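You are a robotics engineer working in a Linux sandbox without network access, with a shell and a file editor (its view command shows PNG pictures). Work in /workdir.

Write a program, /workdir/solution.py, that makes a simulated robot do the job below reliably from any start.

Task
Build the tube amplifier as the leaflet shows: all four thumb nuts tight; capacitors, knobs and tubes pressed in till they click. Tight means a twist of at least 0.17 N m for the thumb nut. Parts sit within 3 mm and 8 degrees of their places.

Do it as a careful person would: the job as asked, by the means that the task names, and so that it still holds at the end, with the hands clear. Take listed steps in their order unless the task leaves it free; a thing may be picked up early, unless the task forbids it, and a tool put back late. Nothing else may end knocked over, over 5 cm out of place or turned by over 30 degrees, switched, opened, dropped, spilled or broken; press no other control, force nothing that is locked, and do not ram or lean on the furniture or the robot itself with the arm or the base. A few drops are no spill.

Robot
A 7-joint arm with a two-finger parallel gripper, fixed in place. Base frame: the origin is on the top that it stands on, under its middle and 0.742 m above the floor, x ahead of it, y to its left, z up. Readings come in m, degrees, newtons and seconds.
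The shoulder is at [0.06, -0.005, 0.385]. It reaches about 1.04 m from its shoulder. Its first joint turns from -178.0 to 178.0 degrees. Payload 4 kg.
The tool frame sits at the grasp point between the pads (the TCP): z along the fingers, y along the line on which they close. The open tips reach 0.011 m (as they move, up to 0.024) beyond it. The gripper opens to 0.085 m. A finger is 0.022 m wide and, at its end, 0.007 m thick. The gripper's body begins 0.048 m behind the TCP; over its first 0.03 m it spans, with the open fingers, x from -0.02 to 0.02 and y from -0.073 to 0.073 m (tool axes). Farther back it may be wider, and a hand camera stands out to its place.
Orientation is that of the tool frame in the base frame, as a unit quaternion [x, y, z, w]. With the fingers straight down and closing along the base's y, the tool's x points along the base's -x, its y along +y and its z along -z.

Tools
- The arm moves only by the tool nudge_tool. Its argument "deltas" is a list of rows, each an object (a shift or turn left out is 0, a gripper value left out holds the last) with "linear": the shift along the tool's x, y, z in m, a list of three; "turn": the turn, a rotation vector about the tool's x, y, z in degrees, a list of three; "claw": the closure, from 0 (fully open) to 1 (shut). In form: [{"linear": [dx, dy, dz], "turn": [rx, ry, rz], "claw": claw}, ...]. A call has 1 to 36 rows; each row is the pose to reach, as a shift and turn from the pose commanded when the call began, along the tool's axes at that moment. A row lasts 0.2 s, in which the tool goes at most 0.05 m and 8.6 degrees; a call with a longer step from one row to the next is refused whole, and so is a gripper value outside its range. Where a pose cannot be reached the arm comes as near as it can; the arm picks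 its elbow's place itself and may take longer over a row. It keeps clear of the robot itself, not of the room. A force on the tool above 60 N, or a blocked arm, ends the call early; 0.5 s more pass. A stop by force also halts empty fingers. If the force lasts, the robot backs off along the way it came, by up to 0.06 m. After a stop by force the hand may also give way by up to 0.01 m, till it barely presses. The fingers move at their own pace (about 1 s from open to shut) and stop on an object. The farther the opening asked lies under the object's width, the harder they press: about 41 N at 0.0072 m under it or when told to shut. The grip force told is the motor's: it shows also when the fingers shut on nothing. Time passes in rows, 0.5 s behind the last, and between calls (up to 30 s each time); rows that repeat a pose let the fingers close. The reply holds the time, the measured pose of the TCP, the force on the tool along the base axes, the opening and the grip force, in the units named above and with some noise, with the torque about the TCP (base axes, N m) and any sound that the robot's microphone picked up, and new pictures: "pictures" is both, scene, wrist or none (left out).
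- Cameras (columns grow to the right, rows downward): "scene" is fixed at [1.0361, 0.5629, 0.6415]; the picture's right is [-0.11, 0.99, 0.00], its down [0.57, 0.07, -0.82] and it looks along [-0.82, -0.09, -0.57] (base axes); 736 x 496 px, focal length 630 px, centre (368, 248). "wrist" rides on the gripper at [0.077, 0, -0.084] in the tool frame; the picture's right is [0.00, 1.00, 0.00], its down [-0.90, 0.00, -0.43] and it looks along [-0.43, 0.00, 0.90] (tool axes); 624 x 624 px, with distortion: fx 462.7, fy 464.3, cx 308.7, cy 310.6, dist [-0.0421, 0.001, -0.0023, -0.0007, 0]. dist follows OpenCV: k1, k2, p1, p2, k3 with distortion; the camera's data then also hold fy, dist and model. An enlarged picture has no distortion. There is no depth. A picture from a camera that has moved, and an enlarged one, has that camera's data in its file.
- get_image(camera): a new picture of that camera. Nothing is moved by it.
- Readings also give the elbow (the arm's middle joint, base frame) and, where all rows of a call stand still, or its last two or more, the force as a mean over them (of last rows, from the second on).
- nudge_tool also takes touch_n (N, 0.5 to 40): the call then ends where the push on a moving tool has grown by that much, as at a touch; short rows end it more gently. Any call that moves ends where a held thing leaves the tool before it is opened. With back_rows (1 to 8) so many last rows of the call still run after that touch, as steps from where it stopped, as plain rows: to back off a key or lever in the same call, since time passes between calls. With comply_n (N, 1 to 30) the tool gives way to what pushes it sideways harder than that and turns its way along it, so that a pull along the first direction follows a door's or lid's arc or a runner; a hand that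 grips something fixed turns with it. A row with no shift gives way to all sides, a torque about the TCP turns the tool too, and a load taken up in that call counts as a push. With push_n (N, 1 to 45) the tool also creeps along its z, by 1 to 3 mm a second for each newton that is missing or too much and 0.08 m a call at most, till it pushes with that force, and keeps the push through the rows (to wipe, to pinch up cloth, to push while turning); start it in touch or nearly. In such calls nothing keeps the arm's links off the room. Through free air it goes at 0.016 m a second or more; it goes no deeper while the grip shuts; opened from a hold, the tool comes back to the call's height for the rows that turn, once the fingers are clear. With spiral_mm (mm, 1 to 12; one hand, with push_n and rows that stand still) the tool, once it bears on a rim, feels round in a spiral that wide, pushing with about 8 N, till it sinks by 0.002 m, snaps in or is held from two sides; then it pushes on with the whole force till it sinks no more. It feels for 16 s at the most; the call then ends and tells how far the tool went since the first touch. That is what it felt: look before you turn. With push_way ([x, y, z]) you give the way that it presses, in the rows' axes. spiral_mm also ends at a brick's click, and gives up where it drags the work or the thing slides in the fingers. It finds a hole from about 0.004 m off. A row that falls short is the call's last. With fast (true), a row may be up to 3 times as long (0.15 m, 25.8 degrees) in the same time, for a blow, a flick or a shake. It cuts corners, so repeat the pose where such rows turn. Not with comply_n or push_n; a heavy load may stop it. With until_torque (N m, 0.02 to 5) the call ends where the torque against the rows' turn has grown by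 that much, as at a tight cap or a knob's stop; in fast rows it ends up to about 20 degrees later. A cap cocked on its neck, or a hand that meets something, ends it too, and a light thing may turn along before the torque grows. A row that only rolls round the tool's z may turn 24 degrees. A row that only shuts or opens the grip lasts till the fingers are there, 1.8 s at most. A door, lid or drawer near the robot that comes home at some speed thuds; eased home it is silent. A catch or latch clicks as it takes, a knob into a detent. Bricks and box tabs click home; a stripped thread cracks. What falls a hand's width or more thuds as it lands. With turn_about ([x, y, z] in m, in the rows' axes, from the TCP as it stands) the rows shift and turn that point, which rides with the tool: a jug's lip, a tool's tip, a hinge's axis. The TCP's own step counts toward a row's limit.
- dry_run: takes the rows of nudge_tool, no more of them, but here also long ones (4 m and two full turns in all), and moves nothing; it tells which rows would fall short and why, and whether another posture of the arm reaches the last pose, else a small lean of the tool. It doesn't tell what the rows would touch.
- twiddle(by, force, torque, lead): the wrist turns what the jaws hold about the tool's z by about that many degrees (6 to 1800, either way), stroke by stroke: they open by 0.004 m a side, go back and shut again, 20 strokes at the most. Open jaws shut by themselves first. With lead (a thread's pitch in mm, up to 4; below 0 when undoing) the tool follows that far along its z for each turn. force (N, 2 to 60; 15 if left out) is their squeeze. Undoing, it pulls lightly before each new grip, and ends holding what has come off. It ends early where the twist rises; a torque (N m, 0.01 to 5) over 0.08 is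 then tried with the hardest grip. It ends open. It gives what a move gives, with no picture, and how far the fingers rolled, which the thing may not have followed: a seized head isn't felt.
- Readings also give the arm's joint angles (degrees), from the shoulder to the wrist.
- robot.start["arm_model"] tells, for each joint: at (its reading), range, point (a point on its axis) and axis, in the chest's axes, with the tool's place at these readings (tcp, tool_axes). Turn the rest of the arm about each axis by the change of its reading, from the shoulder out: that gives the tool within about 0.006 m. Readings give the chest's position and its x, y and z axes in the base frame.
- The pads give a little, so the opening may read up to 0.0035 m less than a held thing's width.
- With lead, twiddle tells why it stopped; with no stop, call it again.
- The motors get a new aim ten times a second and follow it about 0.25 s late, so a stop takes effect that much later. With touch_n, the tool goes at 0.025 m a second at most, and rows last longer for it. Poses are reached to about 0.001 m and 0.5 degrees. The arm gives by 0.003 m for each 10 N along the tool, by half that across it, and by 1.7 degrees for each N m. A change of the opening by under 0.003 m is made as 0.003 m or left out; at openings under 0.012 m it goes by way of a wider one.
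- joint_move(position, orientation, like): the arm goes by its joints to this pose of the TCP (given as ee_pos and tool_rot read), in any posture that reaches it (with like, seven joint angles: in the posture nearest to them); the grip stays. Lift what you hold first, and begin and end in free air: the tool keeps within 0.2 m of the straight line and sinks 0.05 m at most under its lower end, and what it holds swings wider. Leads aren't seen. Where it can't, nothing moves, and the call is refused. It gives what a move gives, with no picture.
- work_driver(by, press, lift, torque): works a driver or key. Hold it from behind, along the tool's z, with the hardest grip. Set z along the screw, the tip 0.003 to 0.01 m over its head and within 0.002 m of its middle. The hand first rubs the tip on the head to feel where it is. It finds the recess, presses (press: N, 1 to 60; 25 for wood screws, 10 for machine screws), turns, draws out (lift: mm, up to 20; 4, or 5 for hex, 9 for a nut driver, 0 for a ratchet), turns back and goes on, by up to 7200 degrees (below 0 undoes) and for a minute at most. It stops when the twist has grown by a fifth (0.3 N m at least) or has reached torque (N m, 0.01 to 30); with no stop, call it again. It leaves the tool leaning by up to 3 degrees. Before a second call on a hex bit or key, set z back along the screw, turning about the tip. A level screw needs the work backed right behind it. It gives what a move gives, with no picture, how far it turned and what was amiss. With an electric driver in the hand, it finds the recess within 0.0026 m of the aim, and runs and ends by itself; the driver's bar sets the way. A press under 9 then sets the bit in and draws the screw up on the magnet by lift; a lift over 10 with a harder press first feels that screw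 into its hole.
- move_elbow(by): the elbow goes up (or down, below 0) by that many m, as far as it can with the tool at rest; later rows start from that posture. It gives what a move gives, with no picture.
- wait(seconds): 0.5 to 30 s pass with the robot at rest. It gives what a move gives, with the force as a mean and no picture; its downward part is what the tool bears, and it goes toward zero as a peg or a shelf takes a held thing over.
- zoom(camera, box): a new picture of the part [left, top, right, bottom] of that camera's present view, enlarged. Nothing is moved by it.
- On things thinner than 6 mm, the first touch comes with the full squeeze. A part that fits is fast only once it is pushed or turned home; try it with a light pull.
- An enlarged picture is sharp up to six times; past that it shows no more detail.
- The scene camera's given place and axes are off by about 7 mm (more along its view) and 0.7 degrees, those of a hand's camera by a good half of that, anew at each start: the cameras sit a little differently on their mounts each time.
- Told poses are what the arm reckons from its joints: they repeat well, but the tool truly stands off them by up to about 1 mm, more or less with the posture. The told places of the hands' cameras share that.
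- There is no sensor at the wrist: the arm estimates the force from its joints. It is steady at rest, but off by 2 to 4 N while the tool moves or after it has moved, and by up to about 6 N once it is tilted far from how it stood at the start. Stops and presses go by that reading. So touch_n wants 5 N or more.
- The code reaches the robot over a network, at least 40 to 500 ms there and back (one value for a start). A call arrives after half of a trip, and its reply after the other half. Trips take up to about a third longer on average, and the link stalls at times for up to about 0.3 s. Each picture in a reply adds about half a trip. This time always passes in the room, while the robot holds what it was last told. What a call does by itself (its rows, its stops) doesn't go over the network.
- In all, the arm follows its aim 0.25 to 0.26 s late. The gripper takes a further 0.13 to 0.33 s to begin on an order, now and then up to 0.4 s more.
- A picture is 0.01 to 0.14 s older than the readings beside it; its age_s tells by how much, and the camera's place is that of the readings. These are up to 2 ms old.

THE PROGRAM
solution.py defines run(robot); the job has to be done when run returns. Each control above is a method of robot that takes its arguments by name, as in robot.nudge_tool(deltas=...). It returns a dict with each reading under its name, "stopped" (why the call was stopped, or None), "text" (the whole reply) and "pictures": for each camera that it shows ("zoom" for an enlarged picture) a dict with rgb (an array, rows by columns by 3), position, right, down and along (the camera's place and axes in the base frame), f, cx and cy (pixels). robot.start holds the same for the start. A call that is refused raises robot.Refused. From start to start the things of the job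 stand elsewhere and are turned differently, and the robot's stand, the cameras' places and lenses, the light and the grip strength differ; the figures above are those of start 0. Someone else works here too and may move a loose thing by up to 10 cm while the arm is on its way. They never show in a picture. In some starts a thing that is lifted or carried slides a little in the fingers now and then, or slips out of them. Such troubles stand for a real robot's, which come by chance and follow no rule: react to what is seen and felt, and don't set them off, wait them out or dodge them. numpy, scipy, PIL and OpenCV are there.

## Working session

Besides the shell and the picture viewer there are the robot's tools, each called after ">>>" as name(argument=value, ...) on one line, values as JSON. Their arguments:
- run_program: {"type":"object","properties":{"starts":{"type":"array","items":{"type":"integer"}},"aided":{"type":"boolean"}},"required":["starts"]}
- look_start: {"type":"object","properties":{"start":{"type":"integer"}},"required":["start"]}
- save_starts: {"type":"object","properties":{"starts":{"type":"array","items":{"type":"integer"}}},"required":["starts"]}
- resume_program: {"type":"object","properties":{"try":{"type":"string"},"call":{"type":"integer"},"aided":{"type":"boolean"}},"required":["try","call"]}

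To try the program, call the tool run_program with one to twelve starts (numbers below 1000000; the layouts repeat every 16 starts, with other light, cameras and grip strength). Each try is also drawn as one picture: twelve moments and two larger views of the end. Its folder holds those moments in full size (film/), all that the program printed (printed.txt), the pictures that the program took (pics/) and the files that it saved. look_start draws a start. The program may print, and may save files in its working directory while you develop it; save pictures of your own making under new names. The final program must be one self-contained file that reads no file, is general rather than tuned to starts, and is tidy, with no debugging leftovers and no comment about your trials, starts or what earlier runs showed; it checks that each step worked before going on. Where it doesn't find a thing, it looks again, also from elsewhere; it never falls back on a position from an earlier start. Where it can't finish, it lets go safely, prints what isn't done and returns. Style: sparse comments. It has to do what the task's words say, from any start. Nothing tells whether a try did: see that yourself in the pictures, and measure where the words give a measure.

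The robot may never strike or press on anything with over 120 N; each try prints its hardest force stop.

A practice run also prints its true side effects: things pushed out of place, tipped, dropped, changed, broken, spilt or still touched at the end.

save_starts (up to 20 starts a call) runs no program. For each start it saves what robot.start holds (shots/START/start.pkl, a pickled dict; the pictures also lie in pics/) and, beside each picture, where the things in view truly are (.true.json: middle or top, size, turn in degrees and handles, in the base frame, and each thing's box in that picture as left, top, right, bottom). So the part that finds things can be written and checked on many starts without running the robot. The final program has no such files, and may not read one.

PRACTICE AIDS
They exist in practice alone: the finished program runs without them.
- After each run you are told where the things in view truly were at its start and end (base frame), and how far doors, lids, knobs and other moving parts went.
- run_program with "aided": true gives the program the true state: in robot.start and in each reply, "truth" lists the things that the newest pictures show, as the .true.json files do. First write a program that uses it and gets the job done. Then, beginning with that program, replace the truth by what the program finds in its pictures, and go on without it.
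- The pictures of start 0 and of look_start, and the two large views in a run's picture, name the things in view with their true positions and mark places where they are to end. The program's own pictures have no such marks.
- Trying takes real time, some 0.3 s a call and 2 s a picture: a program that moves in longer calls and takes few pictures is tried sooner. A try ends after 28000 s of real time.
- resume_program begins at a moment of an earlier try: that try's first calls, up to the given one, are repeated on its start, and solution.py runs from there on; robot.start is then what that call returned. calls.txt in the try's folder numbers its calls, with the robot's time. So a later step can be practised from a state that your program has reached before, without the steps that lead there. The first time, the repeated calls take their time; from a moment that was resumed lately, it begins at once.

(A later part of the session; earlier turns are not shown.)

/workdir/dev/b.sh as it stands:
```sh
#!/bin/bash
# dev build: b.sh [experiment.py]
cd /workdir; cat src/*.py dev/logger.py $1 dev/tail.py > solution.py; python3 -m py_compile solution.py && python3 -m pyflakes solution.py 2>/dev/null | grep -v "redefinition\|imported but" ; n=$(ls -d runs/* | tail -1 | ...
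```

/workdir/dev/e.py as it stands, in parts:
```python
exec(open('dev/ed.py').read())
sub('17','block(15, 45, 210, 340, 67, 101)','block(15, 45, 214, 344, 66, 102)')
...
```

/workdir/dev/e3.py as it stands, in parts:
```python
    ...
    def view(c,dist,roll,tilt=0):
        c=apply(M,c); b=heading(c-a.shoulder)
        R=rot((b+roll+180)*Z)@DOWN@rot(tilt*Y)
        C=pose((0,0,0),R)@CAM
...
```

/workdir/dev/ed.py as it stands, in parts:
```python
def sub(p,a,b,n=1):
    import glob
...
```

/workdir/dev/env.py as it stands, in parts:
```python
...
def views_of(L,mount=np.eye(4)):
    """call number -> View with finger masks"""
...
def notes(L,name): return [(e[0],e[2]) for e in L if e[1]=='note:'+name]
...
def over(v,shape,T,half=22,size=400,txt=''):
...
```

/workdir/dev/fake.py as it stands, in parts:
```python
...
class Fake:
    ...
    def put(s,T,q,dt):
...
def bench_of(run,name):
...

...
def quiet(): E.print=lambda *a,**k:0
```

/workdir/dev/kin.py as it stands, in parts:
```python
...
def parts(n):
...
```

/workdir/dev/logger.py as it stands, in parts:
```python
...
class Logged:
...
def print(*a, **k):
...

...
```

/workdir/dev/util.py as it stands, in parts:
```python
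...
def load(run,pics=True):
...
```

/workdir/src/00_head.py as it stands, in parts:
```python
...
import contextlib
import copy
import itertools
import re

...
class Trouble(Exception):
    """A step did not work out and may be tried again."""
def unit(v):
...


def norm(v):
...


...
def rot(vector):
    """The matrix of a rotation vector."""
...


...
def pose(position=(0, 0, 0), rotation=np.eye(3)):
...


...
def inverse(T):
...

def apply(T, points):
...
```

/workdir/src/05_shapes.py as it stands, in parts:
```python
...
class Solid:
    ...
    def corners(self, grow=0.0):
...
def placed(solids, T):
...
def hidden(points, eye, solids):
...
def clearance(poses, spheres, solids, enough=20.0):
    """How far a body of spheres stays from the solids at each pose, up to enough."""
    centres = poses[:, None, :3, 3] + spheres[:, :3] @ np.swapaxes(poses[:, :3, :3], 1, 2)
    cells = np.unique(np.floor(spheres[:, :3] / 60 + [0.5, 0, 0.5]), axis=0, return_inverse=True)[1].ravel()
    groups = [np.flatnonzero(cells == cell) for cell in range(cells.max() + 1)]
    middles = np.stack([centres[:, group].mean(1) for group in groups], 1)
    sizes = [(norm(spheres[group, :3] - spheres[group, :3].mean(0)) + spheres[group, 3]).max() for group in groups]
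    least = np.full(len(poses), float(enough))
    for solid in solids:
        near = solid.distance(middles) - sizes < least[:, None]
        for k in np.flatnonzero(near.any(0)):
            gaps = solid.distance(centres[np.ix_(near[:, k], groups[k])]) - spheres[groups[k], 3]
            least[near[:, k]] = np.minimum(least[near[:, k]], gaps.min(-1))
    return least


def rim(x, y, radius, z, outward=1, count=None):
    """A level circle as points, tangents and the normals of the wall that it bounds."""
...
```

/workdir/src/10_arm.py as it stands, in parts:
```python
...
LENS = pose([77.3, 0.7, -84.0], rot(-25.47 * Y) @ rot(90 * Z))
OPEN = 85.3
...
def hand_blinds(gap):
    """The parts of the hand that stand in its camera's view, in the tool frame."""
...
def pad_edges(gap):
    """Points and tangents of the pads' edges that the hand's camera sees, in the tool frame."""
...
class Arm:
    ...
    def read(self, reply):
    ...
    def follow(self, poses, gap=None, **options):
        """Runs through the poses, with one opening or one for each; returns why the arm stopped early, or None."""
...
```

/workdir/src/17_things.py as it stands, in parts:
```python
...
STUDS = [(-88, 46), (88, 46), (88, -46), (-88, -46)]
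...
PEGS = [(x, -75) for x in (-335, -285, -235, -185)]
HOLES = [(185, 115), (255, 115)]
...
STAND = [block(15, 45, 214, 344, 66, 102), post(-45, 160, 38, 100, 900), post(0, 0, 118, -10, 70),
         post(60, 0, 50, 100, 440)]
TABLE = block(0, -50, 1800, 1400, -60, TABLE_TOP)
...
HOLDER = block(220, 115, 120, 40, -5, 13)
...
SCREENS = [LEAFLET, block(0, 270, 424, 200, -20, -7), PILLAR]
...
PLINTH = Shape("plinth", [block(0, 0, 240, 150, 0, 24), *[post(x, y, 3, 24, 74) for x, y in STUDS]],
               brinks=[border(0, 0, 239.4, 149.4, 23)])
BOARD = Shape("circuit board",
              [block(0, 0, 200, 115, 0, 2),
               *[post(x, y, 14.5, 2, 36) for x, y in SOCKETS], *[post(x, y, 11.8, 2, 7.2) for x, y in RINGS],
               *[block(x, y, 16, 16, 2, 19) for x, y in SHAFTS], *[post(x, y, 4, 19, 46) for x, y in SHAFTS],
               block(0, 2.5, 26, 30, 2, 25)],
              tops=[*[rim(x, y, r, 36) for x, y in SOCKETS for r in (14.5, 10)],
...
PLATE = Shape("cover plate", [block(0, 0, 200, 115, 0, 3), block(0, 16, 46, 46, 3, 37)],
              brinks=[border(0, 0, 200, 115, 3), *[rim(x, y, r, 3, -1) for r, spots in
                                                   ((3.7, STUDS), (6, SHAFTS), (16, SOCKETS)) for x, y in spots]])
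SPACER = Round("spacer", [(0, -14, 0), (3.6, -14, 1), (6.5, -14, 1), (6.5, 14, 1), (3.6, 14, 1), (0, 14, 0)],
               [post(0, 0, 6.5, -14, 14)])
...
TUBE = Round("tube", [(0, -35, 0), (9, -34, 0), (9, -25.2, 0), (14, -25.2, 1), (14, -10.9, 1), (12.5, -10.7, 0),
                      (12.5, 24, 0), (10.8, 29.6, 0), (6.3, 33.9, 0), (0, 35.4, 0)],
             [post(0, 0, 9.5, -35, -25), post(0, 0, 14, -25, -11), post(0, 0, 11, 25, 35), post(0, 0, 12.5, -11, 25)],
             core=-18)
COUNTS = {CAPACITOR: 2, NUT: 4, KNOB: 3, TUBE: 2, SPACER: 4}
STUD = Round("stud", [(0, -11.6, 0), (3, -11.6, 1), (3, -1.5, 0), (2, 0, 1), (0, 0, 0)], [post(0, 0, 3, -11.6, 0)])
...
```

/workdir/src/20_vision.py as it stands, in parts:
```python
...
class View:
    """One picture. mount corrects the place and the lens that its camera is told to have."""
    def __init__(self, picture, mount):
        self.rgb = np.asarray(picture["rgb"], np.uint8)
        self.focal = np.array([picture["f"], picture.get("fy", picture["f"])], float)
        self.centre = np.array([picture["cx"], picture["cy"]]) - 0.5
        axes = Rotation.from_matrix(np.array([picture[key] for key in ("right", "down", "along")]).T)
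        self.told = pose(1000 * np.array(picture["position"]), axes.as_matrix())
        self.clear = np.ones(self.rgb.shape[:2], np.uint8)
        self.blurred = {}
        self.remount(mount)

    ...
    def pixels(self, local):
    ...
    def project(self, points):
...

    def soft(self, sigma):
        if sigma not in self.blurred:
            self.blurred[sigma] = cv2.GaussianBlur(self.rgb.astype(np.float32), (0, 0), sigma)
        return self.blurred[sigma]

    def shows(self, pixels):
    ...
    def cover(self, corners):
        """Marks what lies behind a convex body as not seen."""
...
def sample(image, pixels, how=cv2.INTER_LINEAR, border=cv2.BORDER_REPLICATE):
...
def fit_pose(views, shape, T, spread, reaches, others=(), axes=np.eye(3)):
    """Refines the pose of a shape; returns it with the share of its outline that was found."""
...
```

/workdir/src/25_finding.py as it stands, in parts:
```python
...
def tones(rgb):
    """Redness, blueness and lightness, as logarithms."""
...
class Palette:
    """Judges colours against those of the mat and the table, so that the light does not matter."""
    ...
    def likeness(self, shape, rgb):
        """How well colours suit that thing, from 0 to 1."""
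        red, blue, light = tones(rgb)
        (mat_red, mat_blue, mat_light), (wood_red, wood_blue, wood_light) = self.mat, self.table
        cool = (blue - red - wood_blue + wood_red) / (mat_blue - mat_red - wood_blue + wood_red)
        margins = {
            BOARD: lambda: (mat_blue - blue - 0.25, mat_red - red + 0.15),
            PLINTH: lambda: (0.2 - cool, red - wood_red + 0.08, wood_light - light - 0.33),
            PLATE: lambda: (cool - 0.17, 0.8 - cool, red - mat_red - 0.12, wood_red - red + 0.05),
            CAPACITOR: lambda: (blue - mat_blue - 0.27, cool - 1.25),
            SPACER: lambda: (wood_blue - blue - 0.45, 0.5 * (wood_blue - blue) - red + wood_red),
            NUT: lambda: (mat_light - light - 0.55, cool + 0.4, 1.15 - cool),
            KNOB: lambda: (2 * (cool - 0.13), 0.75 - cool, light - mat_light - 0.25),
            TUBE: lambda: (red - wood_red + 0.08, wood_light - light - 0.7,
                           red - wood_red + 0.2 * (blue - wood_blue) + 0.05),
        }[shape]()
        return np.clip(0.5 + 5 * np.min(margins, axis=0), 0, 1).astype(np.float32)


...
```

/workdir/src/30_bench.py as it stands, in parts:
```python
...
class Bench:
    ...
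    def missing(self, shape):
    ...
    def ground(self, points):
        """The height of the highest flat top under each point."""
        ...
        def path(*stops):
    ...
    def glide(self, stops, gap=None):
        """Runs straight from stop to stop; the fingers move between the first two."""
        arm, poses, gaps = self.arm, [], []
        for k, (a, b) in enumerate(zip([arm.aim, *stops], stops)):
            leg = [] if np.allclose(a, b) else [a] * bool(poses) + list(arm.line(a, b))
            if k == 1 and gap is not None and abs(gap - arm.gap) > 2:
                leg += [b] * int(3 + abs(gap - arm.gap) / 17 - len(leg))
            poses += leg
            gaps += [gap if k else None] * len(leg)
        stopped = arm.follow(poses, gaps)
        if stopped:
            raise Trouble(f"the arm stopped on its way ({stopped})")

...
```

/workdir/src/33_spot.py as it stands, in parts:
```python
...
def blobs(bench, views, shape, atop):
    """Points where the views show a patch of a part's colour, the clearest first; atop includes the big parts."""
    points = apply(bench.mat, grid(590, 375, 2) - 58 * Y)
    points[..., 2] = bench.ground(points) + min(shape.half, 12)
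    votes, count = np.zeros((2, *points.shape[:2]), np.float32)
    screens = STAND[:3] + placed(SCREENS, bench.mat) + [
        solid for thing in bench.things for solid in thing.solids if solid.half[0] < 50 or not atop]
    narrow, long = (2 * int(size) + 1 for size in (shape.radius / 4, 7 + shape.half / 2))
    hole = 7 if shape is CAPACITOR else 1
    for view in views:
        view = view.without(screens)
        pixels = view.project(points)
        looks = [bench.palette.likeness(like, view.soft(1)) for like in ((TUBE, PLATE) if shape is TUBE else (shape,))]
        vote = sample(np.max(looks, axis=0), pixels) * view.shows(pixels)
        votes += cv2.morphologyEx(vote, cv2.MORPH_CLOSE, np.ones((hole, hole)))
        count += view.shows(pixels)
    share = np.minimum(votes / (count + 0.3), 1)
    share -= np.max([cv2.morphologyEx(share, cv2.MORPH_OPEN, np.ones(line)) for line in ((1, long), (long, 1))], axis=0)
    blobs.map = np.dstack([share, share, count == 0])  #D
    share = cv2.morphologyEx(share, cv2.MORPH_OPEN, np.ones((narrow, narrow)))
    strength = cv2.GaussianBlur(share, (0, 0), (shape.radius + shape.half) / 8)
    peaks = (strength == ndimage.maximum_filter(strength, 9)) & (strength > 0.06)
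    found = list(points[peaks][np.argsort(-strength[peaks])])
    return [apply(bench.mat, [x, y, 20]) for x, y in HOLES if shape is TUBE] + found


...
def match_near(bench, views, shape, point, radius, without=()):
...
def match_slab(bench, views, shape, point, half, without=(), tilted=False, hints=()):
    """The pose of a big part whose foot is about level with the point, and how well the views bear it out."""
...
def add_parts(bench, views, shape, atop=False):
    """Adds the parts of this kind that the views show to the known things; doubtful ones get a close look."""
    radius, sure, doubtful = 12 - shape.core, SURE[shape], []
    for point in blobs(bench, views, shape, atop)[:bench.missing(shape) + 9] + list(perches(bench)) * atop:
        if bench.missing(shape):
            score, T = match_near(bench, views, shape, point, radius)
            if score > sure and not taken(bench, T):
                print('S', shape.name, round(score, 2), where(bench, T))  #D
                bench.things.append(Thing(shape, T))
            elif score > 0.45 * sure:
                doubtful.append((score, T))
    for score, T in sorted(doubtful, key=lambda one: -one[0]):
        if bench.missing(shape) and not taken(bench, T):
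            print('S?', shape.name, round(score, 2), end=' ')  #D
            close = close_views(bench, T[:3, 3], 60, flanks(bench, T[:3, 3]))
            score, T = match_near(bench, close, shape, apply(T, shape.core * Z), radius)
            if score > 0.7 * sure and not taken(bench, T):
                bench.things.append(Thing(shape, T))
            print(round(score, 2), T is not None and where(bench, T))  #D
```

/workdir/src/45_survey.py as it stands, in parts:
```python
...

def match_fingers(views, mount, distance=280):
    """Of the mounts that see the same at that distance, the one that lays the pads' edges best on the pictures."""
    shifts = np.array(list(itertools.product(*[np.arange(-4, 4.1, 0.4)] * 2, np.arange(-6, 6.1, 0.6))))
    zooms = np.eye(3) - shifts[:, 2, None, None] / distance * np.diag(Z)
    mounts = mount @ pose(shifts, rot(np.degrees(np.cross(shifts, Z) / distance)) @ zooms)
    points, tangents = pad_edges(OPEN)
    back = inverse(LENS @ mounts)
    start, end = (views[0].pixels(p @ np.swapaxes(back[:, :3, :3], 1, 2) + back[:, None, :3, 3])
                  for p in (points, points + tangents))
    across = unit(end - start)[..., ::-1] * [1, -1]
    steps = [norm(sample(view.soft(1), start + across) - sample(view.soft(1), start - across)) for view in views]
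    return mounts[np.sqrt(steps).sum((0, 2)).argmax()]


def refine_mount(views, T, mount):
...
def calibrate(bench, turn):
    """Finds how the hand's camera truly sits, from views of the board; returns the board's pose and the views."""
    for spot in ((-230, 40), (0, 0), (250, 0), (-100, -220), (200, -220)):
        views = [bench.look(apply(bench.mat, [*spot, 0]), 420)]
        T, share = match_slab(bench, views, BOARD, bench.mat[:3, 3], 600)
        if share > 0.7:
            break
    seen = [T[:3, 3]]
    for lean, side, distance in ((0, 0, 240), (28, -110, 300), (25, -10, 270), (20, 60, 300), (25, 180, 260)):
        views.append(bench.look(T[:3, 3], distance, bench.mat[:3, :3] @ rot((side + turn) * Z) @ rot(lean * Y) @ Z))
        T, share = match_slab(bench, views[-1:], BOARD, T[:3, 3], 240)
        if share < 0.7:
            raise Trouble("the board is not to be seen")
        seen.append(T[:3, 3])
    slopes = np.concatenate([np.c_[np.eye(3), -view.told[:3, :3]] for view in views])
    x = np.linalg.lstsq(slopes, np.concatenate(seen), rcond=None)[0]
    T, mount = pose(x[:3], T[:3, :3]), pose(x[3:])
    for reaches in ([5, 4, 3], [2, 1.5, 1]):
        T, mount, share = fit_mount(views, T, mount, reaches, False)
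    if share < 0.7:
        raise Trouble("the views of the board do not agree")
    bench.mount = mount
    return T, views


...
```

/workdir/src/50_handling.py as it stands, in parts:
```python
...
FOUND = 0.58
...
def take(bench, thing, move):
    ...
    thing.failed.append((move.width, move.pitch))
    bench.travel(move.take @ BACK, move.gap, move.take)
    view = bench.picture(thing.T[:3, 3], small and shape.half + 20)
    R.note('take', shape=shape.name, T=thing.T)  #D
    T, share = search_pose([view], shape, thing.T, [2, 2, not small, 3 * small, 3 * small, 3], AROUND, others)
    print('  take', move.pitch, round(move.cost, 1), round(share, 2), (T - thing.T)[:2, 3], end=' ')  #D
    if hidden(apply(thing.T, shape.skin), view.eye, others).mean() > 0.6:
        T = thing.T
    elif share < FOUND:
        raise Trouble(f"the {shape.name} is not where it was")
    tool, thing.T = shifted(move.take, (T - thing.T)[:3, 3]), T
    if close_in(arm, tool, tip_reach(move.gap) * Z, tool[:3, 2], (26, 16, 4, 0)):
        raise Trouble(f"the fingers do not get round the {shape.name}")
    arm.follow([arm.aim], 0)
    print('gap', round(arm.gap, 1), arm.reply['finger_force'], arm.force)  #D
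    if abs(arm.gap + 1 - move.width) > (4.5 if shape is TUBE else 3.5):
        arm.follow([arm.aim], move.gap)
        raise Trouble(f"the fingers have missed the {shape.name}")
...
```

```bash
cd /workdir; export OMP_NUM_THREADS=1; cat > /tmp/e4.py <<'EOF'
exec(open('dev/ed.py').read())
sub('00',"import copy\n","import copy\nimport functools\n")
sub('20',"        self.blurred = {}\n","")
sub('20',"""    def soft(self, sigma):
        if sigma not in self.blurred:
            self.blurred[sigma] = cv2.GaussianBlur(self.rgb.astype(np.float32), (0, 0), sigma)
        return self.blurred[sigma]
""","""    @functools.lru_cache(maxsize=6)
    def soft(self, sigma):
        return cv2.GaussianBlur(self.rgb.astype(np.float32), (0, 0), sigma)
""")
sub('05',"""up to enough.\"\"\"
""","""up to enough.\"\"\"
    if len(poses) * len(spheres) > 3e5:
        return np.concatenate([clearance(some, spheres, solids, enough) for some in np.array_split(poses, 2)])
""")
put('45','''
def match_fingers(views, mount, distance=280):
    """Of the mounts that see the same at that distance, the one that lays the pads' edges best on the pictures."""
    shifts = np.array(list(itertools.product(*[np.arange(-4, 4.1, 0.4)] * 2, np.arange(-6, 6.1, 0.6))))
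    zooms = np.eye(3) - shifts[:, 2, None, None] / distance * np.diag(Z)
    mounts = mount @ pose(shifts, rot(np.degrees(np.cross(shifts, Z) / distance)) @ zooms)
    back, sides = inverse(LENS @ mounts), []
    for point, tangent in zip(*pad_edges(OPEN)):
        start, end = (views[0].pixels(back[:, :3] @ np.r_[p, 1]) for p in (point, point + tangent))
        across = unit(end - start)[:, ::-1] * [1, -1]
        sides.append(np.float32([start + across, start - across]))
    scores = sum(np.sqrt(norm(np.subtract(*sample(view.soft(1), pair)))) for view in views for pair in sides)
    return mounts[scores.argmax()]
''')
EOF
python3 /tmp/e4.py; (timeout 500 python3 dev/mem.py dev/surv.py 040_start326 > /tmp/k1.txt 2>&1 &) ; cat > dev/col3.py <<'EOF'
# colours of the small parts in the overview pictures
from fake import *
quiet(); import builtins; P=builtins.print
D={}
for run in sorted(glob.glob('runs/03[01]_start*')+glob.glob('runs/029_start*')+glob.glob('runs/04*_start*')):
    L=load(run,False); st=notes(L,'state'); st=[s for s in st if s[1]['label']=='17']
    if not st: continue
    n,s=st[0]; L=[e for e in L if e[0]<=n and e[1]=='zoom' and e[2]['box']==[0,0,624,624]][-9:]+[L[0]]
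    V=[]
    for e in L[:-1]:
        p=dict(e[3]['pictures']['zoom']); p['rgb']=cv2.imdecode(p['rgb'],1); v=View(p,s['mount'])
        for b in placed(hand_blinds(85),v.told@inverse(LENS)): v.cover(b.corners(1))
        V.append(v)
    S={x.name:x for x in (PLINTH,BOARD,PLATE,*COUNTS)}; th=[(S[t['shape']],t['T']) for t in s['things']]
    if run.endswith('318'):
        s2=[q for q in notes(load('runs/040_start254',False),'state') if q[1]['label']=='17'][0][1]
        th=[t for t in th if t[0] is not SPACER]+[(SPACER,s['mat']@inverse(s2['mat'])@t['T']) for t in s2['things'] if t['shape']=='spacer']
    out={}
    for sh,T in th[3:]:
        sol=STAND+placed(SCREENS+[HOLDER],s['mat'])+[q for a,b in th if b is not T for q in placed(a.solids,b)]
        inside=apply(T,np.concatenate([rim(0,0,0.8*sh.radius,sh.core+z)[0] for z in (-3,3)]))
        c=[sample(v.soft(1),v.project(inside)) for v in V if v.shows(v.project(inside)).all() and not hidden(inside,v.eye,sol).any()]
        if c: out.setdefault(sh.name,[]).append(np.concatenate(c))
    D[run[5:]]=(s['pal'],out)
pickle.dump(D,open('dev/partcols.pkl','wb'))
EOF
python3 dev/col3.py; cat > dev/col4.py <<'EOF'
from fake import *
D=pickle.load(open('dev/partcols.pkl','rb'))
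for run,(pal,out) in D.items():
    p=Palette.__new__(Palette); vars(p).update(pal)
    c=np.median(np.transpose(tones(np.concatenate(out['spacer']))),0)
    print(run,*[sh.name[-4:]+f' {min(p.likeness(sh,c).mean() for c in out[sh.name]):.2f}' for sh in COUNTS],'wood',p.table,'brass',c)
EOF
python3 dev/col4.py; cat /tmp/k1.txt
```

```text
029_start78 itor 0.37 nut 0.52 knob 0.80 tube 0.82 acer 0.53 wood [0.21 -0.21 5.19] brass [0.28 -0.93 4.1]
029_start82 itor 0.99 nut 0.83 knob 0.81 tube 0.47 acer 0.45 wood [0.26 -0.41 4.97] brass [0.33 -1.1 4.29]
029_start84 itor 1.00 nut 0.80 knob 0.94 tube 0.93 acer 0.53 wood [0.08 -0.41 5.07] brass [0.28 -1.26 3.93]
029_start86 itor 1.00 nut 0.87 knob 0.94 tube 0.50 acer 0.52 wood [0.2 -0.33 5.24] brass [0.21 -1.35 4.06]
029_start88 itor 0.44 nut 0.91 knob 0.75 tube 0.55 acer 0.53 wood [0.04 -0.37 5.09] brass [0.19 -1.19 3.96]
029_start89 itor 0.99 nut 0.91 knob 0.73 tube 0.44 acer 0.52 wood [0.13 -0.21 4.98] brass [0.09 -0.97 3.92]
030_start103 itor 1.00 nut 0.84 knob 0.84 tube 0.97 acer 0.53 wood [0.07 -0.34 5.09] brass [0.22 -1.11 4.31]
030_start104 itor 0.50 nut 0.84 knob 0.90 tube 0.89 acer 0.74 wood [0.22 -0.28 4.8] brass [0.27 -1.42 3.76]
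030_start106 itor 0.95 nut 0.75 knob 0.81 tube 0.33 acer 0.54 wood [0.2 -0.31 5.03] brass [0.34 -1.24 4.24]
030_start107 itor 0.99 nut 0.89 knob 0.77 tube 0.99 acer 0.03 wood [0.07 -0.47 5.07] brass [0.25 -0.83 4.24]
030_start109 itor 0.87 nut 0.68 knob 0.77 tube 0.95 acer 0.68 wood [0.19 -0.19 5.25] brass [0.33 -1.12 4.22]
030_start96 itor 0.98 nut 0.85 knob 0.92 tube 0.86 acer 0.73 wood [0.19 -0.18 5.1] brass [0.29 -1.09 4.31]
030_start97 itor 1.00 nut 0.77 knob 0.85 tube 0.46 acer 0.53 wood [0.24 -0.4 5.03] brass [0.26 -1.13 4.02]
030_start98 itor 1.00 nut 0.80 knob 0.90 tube 0.47 acer 0.35 wood [0.12 -0.5 5.16] brass [0.26 -1.05 4.3]
031_start115 itor 0.92 nut 0.92 knob 0.85 tube 0.42 acer 0.89 wood [0.15 -0.76 4.74] brass [0.31 -1.64 3.98]
031_start116 itor 0.98 nut 0.80 knob 0.86 tube 0.95 acer 0.63 wood [0.04 -0.43 5.39] brass [0.24 -1.55 4.27]
031_start117 itor 0.97 nut 0.79 knob 0.87 tube 0.18 acer 0.48 wood [0.24 -0.27 4.96] brass [0.1 -0.91 3.93]
031_start118 itor 1.00 nut 0.84 knob 0.85 tube 0.58 acer 0.50 wood [0.08 -0.45 5.1] brass [0.22 -1.11 4.03]
031_start121 itor 0.98 nut 0.92 knob 0.85 tube 0.21 acer 0.48 wood [0.25 -0.33 5.06] brass [0.21 -1.07 4.04]
031_start126 itor 0.43 nut 0.73 knob 0.83 tube 0.93 acer 0.58 wood [0.09 -0.33 5.08] brass [0.19 -1.31 3.91]
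031_start127 itor 0.90 nut 0.98 knob 0.78 tube 0.46 acer 0.31 wood [0.19 -0.79 5.15] brass [0.06 -1.09 3.9]
040_start124 itor 1.00 nut 0.89 knob 0.80 tube 0.97 acer 0.36 wood [0.22 -0.57 5.16] brass [0.31 -1.13 3.99]
040_start207 itor 1.00 nut 0.95 knob 0.83 tube 0.47 acer 0.50 wood [0.23 -0.29 5.06] brass [0.13 -0.79 3.83]
040_start237 itor 1.00 nut 0.69 knob 0.85 tube 0.97 acer 0.62 wood [0.23 -0.32 5.2] brass [0.32 -1.18 4.19]
040_start254 itor 0.42 nut 0.73 knob 0.58 tube 0.93 acer 0.38 wood [-0.06 -0.72 5.11] brass [0.11 -1.71 4.05]
040_start3 itor 0.97 nut 0.92 knob 0.86 tube 0.12 acer 0.52 wood [0.31 -0.5 5.] brass [0.28 -1.54 4.08]
040_start316 itor 1.00 nut 0.88 knob 0.82 tube 0.91 acer 0.57 wood [0.25 -0.53 4.94] brass [0.21 -1.32 3.83]
040_start318 itor 0.45 nut 0.70 knob 0.88 tube 0.95 acer 0.16 wood [0.16 -0.79 4.96] brass [0.33 -1.43 4.1]
040_start326 itor 1.00 nut 0.83 knob 0.73 tube 0.55 acer 0.56 wood [0.2 -0.24 5.27] brass [0.38 -1.1 4.12]
```

```bash
cd /workdir; export OMP_NUM_THREADS=1; cat /tmp/k1.txt; grep -o "S?* spacer.*" runs/040_start318/out.txt runs/040_start254/out.txt | sed 's/JOINTS[^]]*]//g' | cut -c6-; cat > dev/bl.py <<'EOF'
from fake import *
quiet(); import builtins; P=builtins.print
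run,name=sys.argv[1:3]; sh={s.name:s for s in COUNTS}[name]
b=bench_of(run,'17'); L=load('runs/'+run); V=views_of(L,b.mount); first=[n for n,s in notes(L,'state') if s['label']=='17'][0]
wide=[V[e[0]] for e in L if e[1]=='zoom' and e[2]['box']==[0,0,624,624] and e[0]<=first][-9:]
b.things=[t for t in b.things if t.shape is not sh]
pts=blobs(b,wide,sh,False)
for p in pts[:14]:
    sc,T=match_near(b,wide,sh,p,12-sh.core); P(apply(inverse(b.mat),p).round(),round(sc,2),end='; ')
im=cv2.resize((blobs.map[::-1]*255).astype(np.uint8),None,fx=1.66,fy=1.66)[:624]
cv2.imwrite('/tmp/a.png',np.hstack([np.pad(im,((0,624-len(im)),(0,0),(0,0))),wide[2].rgb[...,::-1]]))
EOF
python3 dev/bl.py 040_start318 spacer
```

```text
040_start318/out.txt:S spacer 0.73 [-53.5 -198.8 4.8] t0 h-12.2
040_start318/out.txt:S? spacer 0.59 0.59 [-4.8 -173.9 4.9] t0 h-12.2
040_start318/out.txt:S? spacer 0.52 0.31 [-307.9 -171.1 9.7] t70 h-8.9
040_start318/out.txt:S? spacer 0.47 0.24 [225.4 293.2 0.5] t73 h-180.0
040_start318/out.txt:S? spacer 0.46 0.23 [229.3 248.8 4.3] t64 h179.4
040_start318/out.txt:S? spacer 0.36 0.15 [-307.1 -379.5 6.4] t28 h40.8
040_start318/out.txt:S? spacer 0.32 0.26 [311.1 291.4 4.] t59 h-12.6
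040_start318/out.txt:S? spacer 0.31   0.16 [-307.5 -193.3 0.5] t72 h-10.8
040_start254/out.txt:S spacer 0.67 [-4.7 -174. 4.9] t0 h-12.2
040_start254/out.txt:S spacer 0.73 [-53.4 -198.9 5.] t0 h-12.2
040_start254/out.txt:S spacer 0.83 [-285. -75.2 14.2] t0 h-12.2
040_start254/out.txt:S spacer 0.83 [-335.2 -75.1 14.] t0 h-12.2
[-326. -170.    3.] 0.56; [  -4. -170.    3.] 0.59; [ -54. -198.    3.] 0.73; [-292. -186.    3.] 0.31; [-292. -288.    3.] 0.19; [226. 246.   3.] 0.46; [226. 294.   3.] 0.47; [222. 178.   3.] 0.17; [298. 290.   3.] 0.32; [-298. -348.    3.] 0.27; [-304. -382.    3.] 0.36; [590. 306.   3.] 0.3; [424. 108.   3.] 0.2; [244. 176.   3.] 0.15; 
```

View /tmp/a.png

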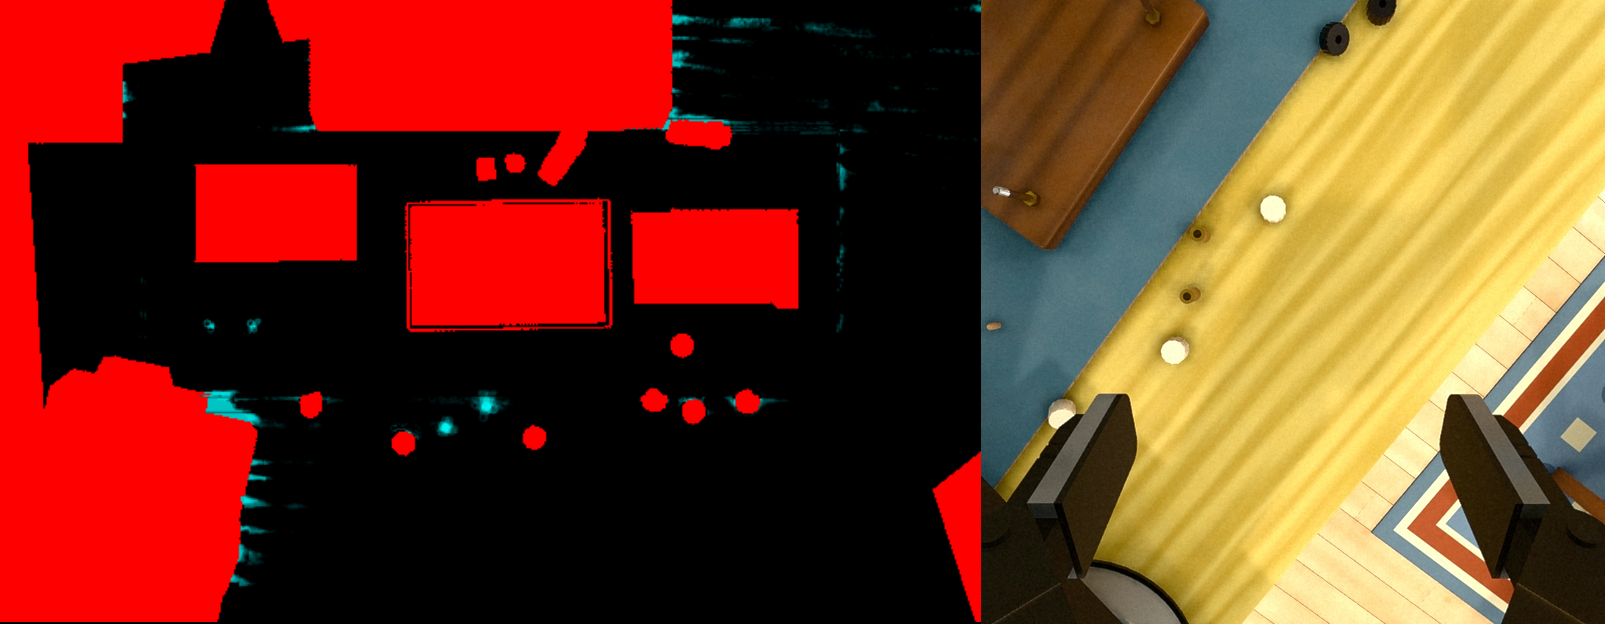

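```bash
cd /workdir; export OMP_NUM_THREADS=1; cat /tmp/k1.txt; cat > /tmp/e5.py <<'EOF'
exec(open('dev/ed.py').read())
sub('25',"""        margins = {
""","""        yellow = max(wood_blue, mat_blue - 0.55) - blue
        margins = {
            TABLE: lambda: (blue - wood_blue + 0.45,),
""")
sub('25',"(wood_blue - blue - 0.45, 0.5 * (wood_blue - blue) - red + wood_red)","(yellow - 0.45, 0.5 * yellow - red + wood_red)")
sub('33',"""    points[..., 2] = bench.ground(points) + min(shape.half, 12)
""","""    ground = bench.ground(points)
    points[..., 2] = ground + min(shape.half, 12)
""")
sub('33',"""        votes += cv2.morph""","""        if shape is SPACER:
            wooden = sample(bench.palette.likeness(TABLE, view.soft(1)), pixels)
            vote = np.minimum(vote, 1 - wooden * (np.abs(ground - bench.mat[2, 3]) > 1))
        votes += cv2.morph""")
EOF
python3 /tmp/e5.py; for r in 040_start318 031_start127 030_start107 040_start254; do python3 dev/bl.py $r spacer | cut -c1-230; echo; done; cat > /tmp/v.py <<'EOF'
import sys; sys.path.insert(0,'dev')
from fake import *
quiet(); import builtins; P=builtins.print
run='040_start207'; b=bench_of(run,'17'); L=load('runs/'+run); V=views_of(L,b.mount); first=[n for n,s in notes(L,'state') if s['label']=='17'][0]
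wide=[V[e[0]] for e in L if e[1]=='zoom' and e[2]['box']==[0,0,624,624] and e[0]<=first][-9:]
T=b.things[2].T
P([round(fit_pose([v],PLATE,T,[1,1,0,0,0,1],[2,1.5])[1],2) for v in wide],[round(fit_pose([v],BOARD,b.things[1].T,[1,1,0,0,0,1],[2,1.5])[1],2) for v in wide], b.mount.round(3))
ks=[k for k in V if k>first][:5]
row=[over(V[k],STUD,b.things[0].T@pose([*s,74]),12,300) for k,s in zip(ks[1:],STUDS)]
cv2.imwrite('/tmp/a.png',np.hstack([over(wide[4],PLATE,T,130,600),np.vstack([np.hstack(row[:2]),np.hstack(row[2:])])])[...,::-1])
EOF
python3 /tmp/v.py; grep -o "mount.*\|touch.*" runs/040_start207/out.txt
```

```text
[-326. -170.    3.] 0.56; [  -4. -170.    3.] 0.59; [ -54. -198.    3.] 0.73; [-292. -186.    3.] 0.29; [-292. -288.    3.] 0.23; [226. 246.   3.] 0.46; [-286.  -76.   12.] 0.83; [226. 294.   3.] 0.47; [-336.  -76.   12.] 0.81; [4

[-344. -232.    3.] 0.33; [-350. -184.    3.] 0.4; [-316. -348.    3.] 0.38; [-210. -154.   12.] 0.7; [-486. -110.    3.] 0.0; [-284.  -76.   12.] 0.8; [-334.  -76.   12.] 0.82; [-184.  -74.   12.] 0.8; [-318. -284.    3.] 0.32; [

[ -78. -276.    3.] 0.67; [-152.  -86.   12.] 0.75; [-334.  -76.   12.] 0.82; [-286.  -74.   12.] 0.8; [-424. -102.    3.] 0.32; 

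[  -4. -172.    3.] 0.68; [ -54. -198.    3.] 0.73; [-336.  -76.   12.] 0.83; [-286.  -76.   12.] 0.83; [-334. -162.    3.] 0.24; [-438.  202.    3.] 0.43; [246. 174.   3.] 0.18; [-218.  164.    3.] 0.13; [-416.  -66.   12.] 0.32;

[0.0, 0.0, np.float64(1.0), np.float64(0.99), np.float64(0.98), np.float64(0.94), np.float64(0.83), np.float64(0.33), np.float64(0.98)] [np.float64(0.91), np.float64(0.87), 0.0, 0.0, 0.0, 0.0, np.float64(0.8), np.float64(0.89), np.float64(1.0)] [[ 1.    0.   -0.   -0.77]
 [-0.    1.    0.01  2.42]
 [-0.   -0.01  1.   -3.26]
 [ 0.    0.    0.    1.  ]]
touch 0.1
mount [-0.77 2.42 -3.26] 0.8263239875389408
```

View /tmp/a.png

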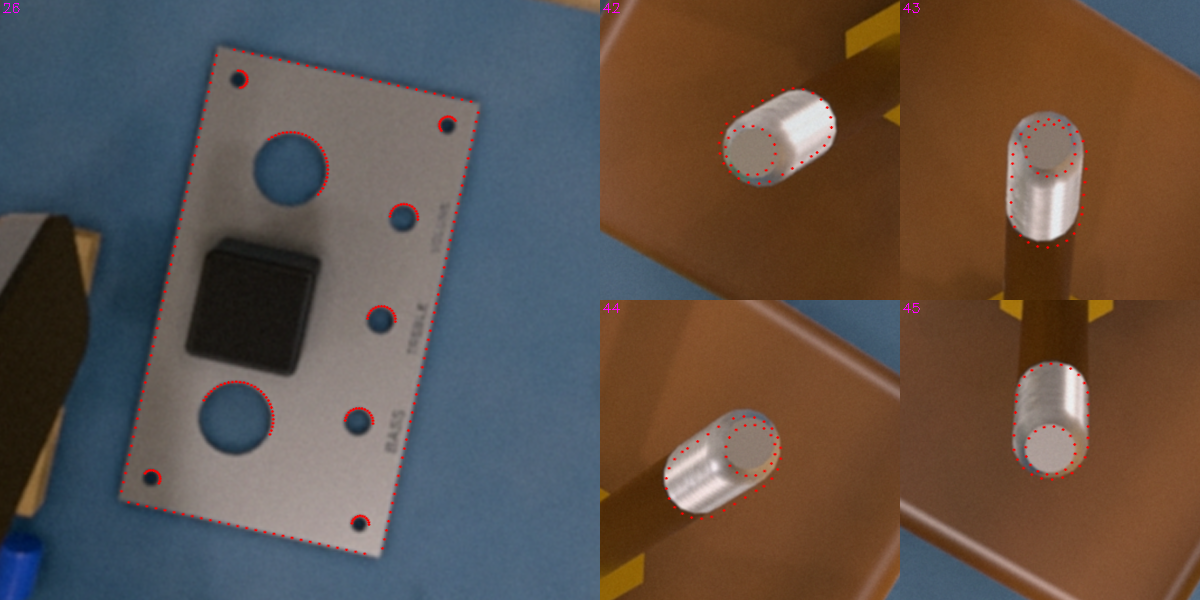

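```bash
cd /workdir; export OMP_NUM_THREADS=1; cat /tmp/k1.txt; cat > /tmp/v.py <<'EOF'
import sys; sys.path.insert(0,'dev')
from fake import *
quiet(); import builtins; P=builtins.print
for run in ['040_start207','040_start237','040_start326','040_start3']:
  b=bench_of(run,'17'); L=load('runs/'+run); V=views_of(L,b.mount); first=[n for n,s in notes(L,'state') if s['label']=='17'][0]
  wide=[V[e[0]] for e in L if e[1]=='zoom' and e[2]['box']==[0,0,624,624] and e[0]<=first][-15:]
  for t in b.things[1:3]:
    T,share=match_slab(b,wide[-9:],t.shape,t.T[:3,3],200,[t],hints=[t.T]); P(run,t.shape.name,round(share,2),round(match_slab.seen,2),end='; ')
    P(' '.join(f'{(fit_pose([v],t.shape,t.T,[1,1,0,0,0,1],[2,1.5])[0]-t.T)[:2,3].round(1)}' for v in wide if v.shows(v.project(t.T[None,:3,3]))[0]))
  P(np.linalg.svd(b.mount[:3,:3])[1].round(4).tolist(),[round(e[3]['pictures']['zoom'].get('age_s',-1),2) for e in L if e[1]=='zoom'][:12])
EOF
python3 /tmp/v.py
```

```text
040_start207 circuit board 0.84 0.76; [0.1 0.4] [ 0.2 -0.1] [-0.4  0.4] [ 0.5 -0.1] [0.1 0.3] [ 0.4 -0.1] [-0.1  0. ] [-0.4  0. ] [-0.   0.1]
040_start207 cover plate 0.65 0.8; [ 0.  -0.3] [-0.4  0.4] [ 1.  -1.2]
[1.003, 1.0009, 0.9979] [0.11, 0.12, 0.11, 0.11, 0.12, 0.11, 0.11, 0.12, 0.14, 0.11, 0.12, 0.11]
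040_start237 circuit board 0.99 0.76; [0.2 0.2] [0.1 0.4] [0.1 0.1] [-0.   0.5] [-0.1  0.4] [-0.1  0.1] [ 0.1 -0. ] [0.1 0.2] [-0.1 -0. ]
040_start237 cover plate 0.87 0.69; [-0.5  0.9] [-0.5  0.1] [ 0.2 -0.6] [ 0.3 -0.2] [0.1 0.3]
[1.0022, 1.0021, 0.9998] [0.14, 0.13, 0.11, 0.12, 0.13, 0.1, 0.11, 0.11, 0.1, 0.12, 0.13, 0.11]
040_start326 circuit board 0.97 0.76; [0.4 0.3] [0.1 0.1] [ 0.1 -0. ] [ 0.2 -0.2] [-0.2  0.1] [0.2 0.1] [-0.1  0.2] [0.3 0.1] [ 0.  -0.2]
040_start326 cover plate 0.9 0.74; [0.4 0.7] [-0.5  0.3] [-0.3 -0.1] [ 0.6 -0.3] [ 0.4 -0.1]
[1.0008, 1.0004, 0.9996] [0.1, 0.1, 0.1, 0.11, 0.11, 0.11, 0.1, 0.12, 0.12, 0.12, 0.11, 0.1]
040_start3 circuit board 0.99 0.76; [ 0.  -0.3] [ 0.  -0.1] [ 0.1 -0.2] [-0.1 -0.2] [ 0.1 -0.2] [-0.3 -0.1] [0.2 0.1] [-0.  -0.2] [-0.2 -0.2]
040_start3 cover plate 1.0 0.75; [ 0.2 -0.1] [-0.  0.] [-0.3 -0.1] [ 0.1 -0.1] [-0.2  0.4]
[1.0021, 1.0012, 0.9991] [0.05, 0.05, 0.03, 0.05, 0.05, 0.02, 0.03, 0.03, 0.04, 0.04, 0.02, 0.04]
```

```bash
cd /workdir; export OMP_NUM_THREADS=1; cat /tmp/k1.txt; pgrep -af python | cut -c1-100; cat > /tmp/v.py <<'EOF'
import sys; sys.path.insert(0,'dev')
from fake import *
import re
for run in sorted(glob.glob('runs/040_*')+glob.glob('runs/03[01]_*')):
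  t=open(run+'/out.txt').read(); m=re.search(r'mount \[.*?\] ([\d.]+)',t)
  if not m: continue
  L=[e for e in load(run,False) if not e[1].startswith('note')][:45]; D=[]; A=[]; tm=dict((int(a),float(b)) for a,b in re.findall(r'(\d+) ([\d.]+) s',open(run+'/calls.txt').read())); dt=[]
  for a,z in zip(L,L[1:]):
    if a[1]=='nudge_tool' and z[1]=='zoom':
      p=z[3]['pictures']['zoom']; told=pose(1000*np.array(p['position']),Rotation.from_matrix(np.array([p[k] for k in ('right','down','along')]).T).as_matrix())
      T=pose(1000*np.array(a[3]['ee_pos']),Rotation.from_quat(a[3]['tool_rot']).as_matrix())@LENS
      D.append(apply(inverse(T)@told,300*Z)-300*Z); A.append(p['age_s']); dt.append(tm[z[0]]-tm[a[0]])
  D=np.array(D); D=norm(D-np.median(D,0)); print(run[5:],'age %.2f trip %.2f moved %.2f/%.2f'%(np.mean(A),np.mean(dt),np.median(D),D.max()),'mount',m[1][:4],'plate',re.search(r'S cover plate (\S+)',t)[1],'studs',re.findall(r'studs (\S+)',t))
EOF
python3 /tmp/v.py
```

```text
12620 timeout 500 python3 dev/mem.py dev/surv.py 040_start326
030_start103 age 0.12 trip 0.55 moved 0.47/1.65 mount 0.90 plate 0.94 studs ['0.95', '0.96']
030_start104 age 0.04 trip 0.22 moved 0.55/2.81 mount 0.94 plate 0.95 studs ['0.96', '0.93']
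030_start106 age 0.04 trip 0.27 moved 0.42/1.03 mount 0.94 plate 1.0 studs ['0.93', '0.95']
030_start107 age 0.03 trip 0.05 moved 0.50/1.26 mount 0.93 plate 0.95 studs ['0.92', '0.95']
030_start109 age 0.03 trip 0.05 moved 0.32/0.65 mount 0.93 plate 1.0 studs ['0.92', '0.94']
030_start96 age 0.05 trip 0.09 moved 0.46/2.07 mount 0.93 plate 0.93 studs ['0.97', '0.97']
030_start97 age 0.04 trip 0.34 moved 0.54/1.09 mount 0.94 plate 1.0 studs ['0.96', '0.95']
030_start98 age 0.03 trip 0.25 moved 0.69/1.75 mount 0.88 plate 0.84 studs ['0.9', '0.88']
031_start115 age 0.04 trip 0.11 moved 0.69/1.33 mount 0.91 plate 0.88 studs ['0.96', '0.93']
031_start116 age 0.04 trip 0.37 moved 0.74/1.14 mount 0.93 plate 0.92 studs ['0.95', '0.95', '0.95']
031_start117 age 0.03 trip 0.19 moved 0.48/1.19 mount 0.94 plate 1.0 studs ['0.94', '0.95']
031_start118 age 0.03 trip 0.12 moved 0.38/2.05 mount 0.92 plate 0.94 studs ['0.92', '0.95']
031_start121 age 0.03 trip 0.13 moved 0.64/1.10 mount 0.91 plate 0.89 studs ['0.92', '0.91']
031_start126 age 0.04 trip 0.08 moved 0.47/1.60 mount 0.92 plate 0.75 studs ['0.92', '0.9']
031_start127 age 0.04 trip 0.48 moved 0.68/1.97 mount 0.84 plate 0.8 studs ['0.85', '0.82']
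040_start124 age 0.04 trip 0.09 moved 0.66/1.10 mount 0.92 plate 0.93 studs ['0.92']
040_start207 age 0.12 trip 0.15 moved 0.44/1.01 mount 0.82 plate 0.65 studs ['0.74']
040_start237 age 0.12 trip 0.25 moved 0.54/1.20 mount 0.94 plate 0.87 studs ['0.91']
040_start254 age 0.08 trip 0.33 moved 0.58/1.14 mount 0.93 plate 0.94 studs ['0.92']
040_start3 age 0.04 trip 0.15 moved 0.61/3.35 mount 0.94 plate 1.0 studs ['0.92']
040_start316 age 0.04 trip 0.30 moved 0.46/1.69 mount 0.94 plate 0.97 studs ['0.94']
040_start318 age 0.03 trip 0.35 moved 0.56/1.19 mount 0.94 plate 0.95 studs ['0.92']
040_start326 age 0.11 trip 0.21 moved 0.55/1.88 mount 0.94 plate 0.9 studs ['0.97']
```

```bash
cd /workdir; export OMP_NUM_THREADS=1; kill 12622; grep -ho "inspect c[io][a-z ]* [0-9.]*" runs/03[01]*/out.txt | awk '{print $NF}' | sort -n | tr '\n' ' '; echo; cat > /tmp/e6.py <<'EOF'
exec(open('dev/ed.py').read())
sub('55',"""    if share < 0.7:
        raise Trouble("the studs""","""    if share < FOUND:
        raise Trouble("the studs""")
sub('30',"stopped = arm.follow(poses, gaps)","stopped = arm.follow(poses + poses[-1:], gaps)")
sub('33',"""    return [apply(bench.mat, [x, y, 20]) for x, y in HOLES if shape is TUBE] + found""",
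"""    racks = {TUBE: [(x, y, 20) for x, y in HOLES], SPACER: [(x, y, 12) for x, y in PEGS]}
    return [apply(bench.mat, spot) for spot in racks.get(shape, [])] + found[:bench.missing(shape) + 10]""")
sub('33',"blobs(bench, views, shape, atop)[:bench.missing(shape) + 9] +","blobs(bench, views, shape, atop) +")
sub('33','''"""Points where the views show a patch of a part's colour, the clearest first; atop includes the big parts."""''','''"""Where to look for a part: at its rack, then at the clearest patches of its colour, with atop on big parts too."""''')
EOF
python3 /tmp/e6.py; cat > /tmp/r.py <<'EOF'
import sys,runpy,resource,time
sys.path.insert(0,'/workdir/dev'); sys.argv=sys.argv[1:]; t=time.time()
import cProfile,pstats; p=cProfile.Profile(); p.enable()
runpy.run_path(sys.argv[0],run_name='__main__'); p.disable(); print('rss',resource.getrusage(0).ru_maxrss//1024,round(time.time()-t))
s=pstats.Stats(p).stats; print([(k[2],round(v[3],1)) for k,v in sorted(s.items(),key=lambda x:-x[1][3]) if k[0]=='ALL'][:14])
EOF
timeout 500 python3 /tmp/r.py dev/surv.py 040_start326
```

```text
0.88 0.89 0.92 0.93 0.96 0.97 0.98 0.98 0.98 0.98 0.98 0.98 0.99 0.99 0.99 0.99 0.99 0.99 0.99 0.99 0.99 0.99 1.0 1.0 1.0 1.0 1.0 1.0 1.0 1.0 1.0 
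040_start326 [0.5 0.4] -0.0 [0.6, 0.4, 0.9] itor:0/57,1/58 x0 nut:0/75,1/77,2/79,3/75 x12 knob:0/64,1/69,2/61 x27 tube:0/60,1/17,2/60,3/44 x27 acer:0/79,1/76,4/74,5/70,6/76,7/79 x38
rss 255 56
[('survey', 54.9), ('find_things', 49.1), ('match_near', 45.1), ('match_part', 45.0), ('guess_poses', 37.4), ('outline', 23.7), ('fit_pose', 7.1), ('rim', 6.9), ('fit_edges', 6.5), ('seen_outline', 3.7), ('rot', 3.6), ('edge_offsets', 3.5), ('unit', 3.3), ('norm', 3.2)]
```

```bash
cd /workdir; cat > dev/tail.py <<'EOF'

_run = run
def run(robot):
    import traceback, resource
    global R
    R = Logged(robot)
    try: _run(R)
    except Exception: print(traceback.format_exc())
    open('rss.txt','w').write(f'{resource.getrusage(0).ru_maxrss//1024} MB {time.process_time():.0f} s\n')
EOF
dev/b.sh
```

```text
(no output)
```

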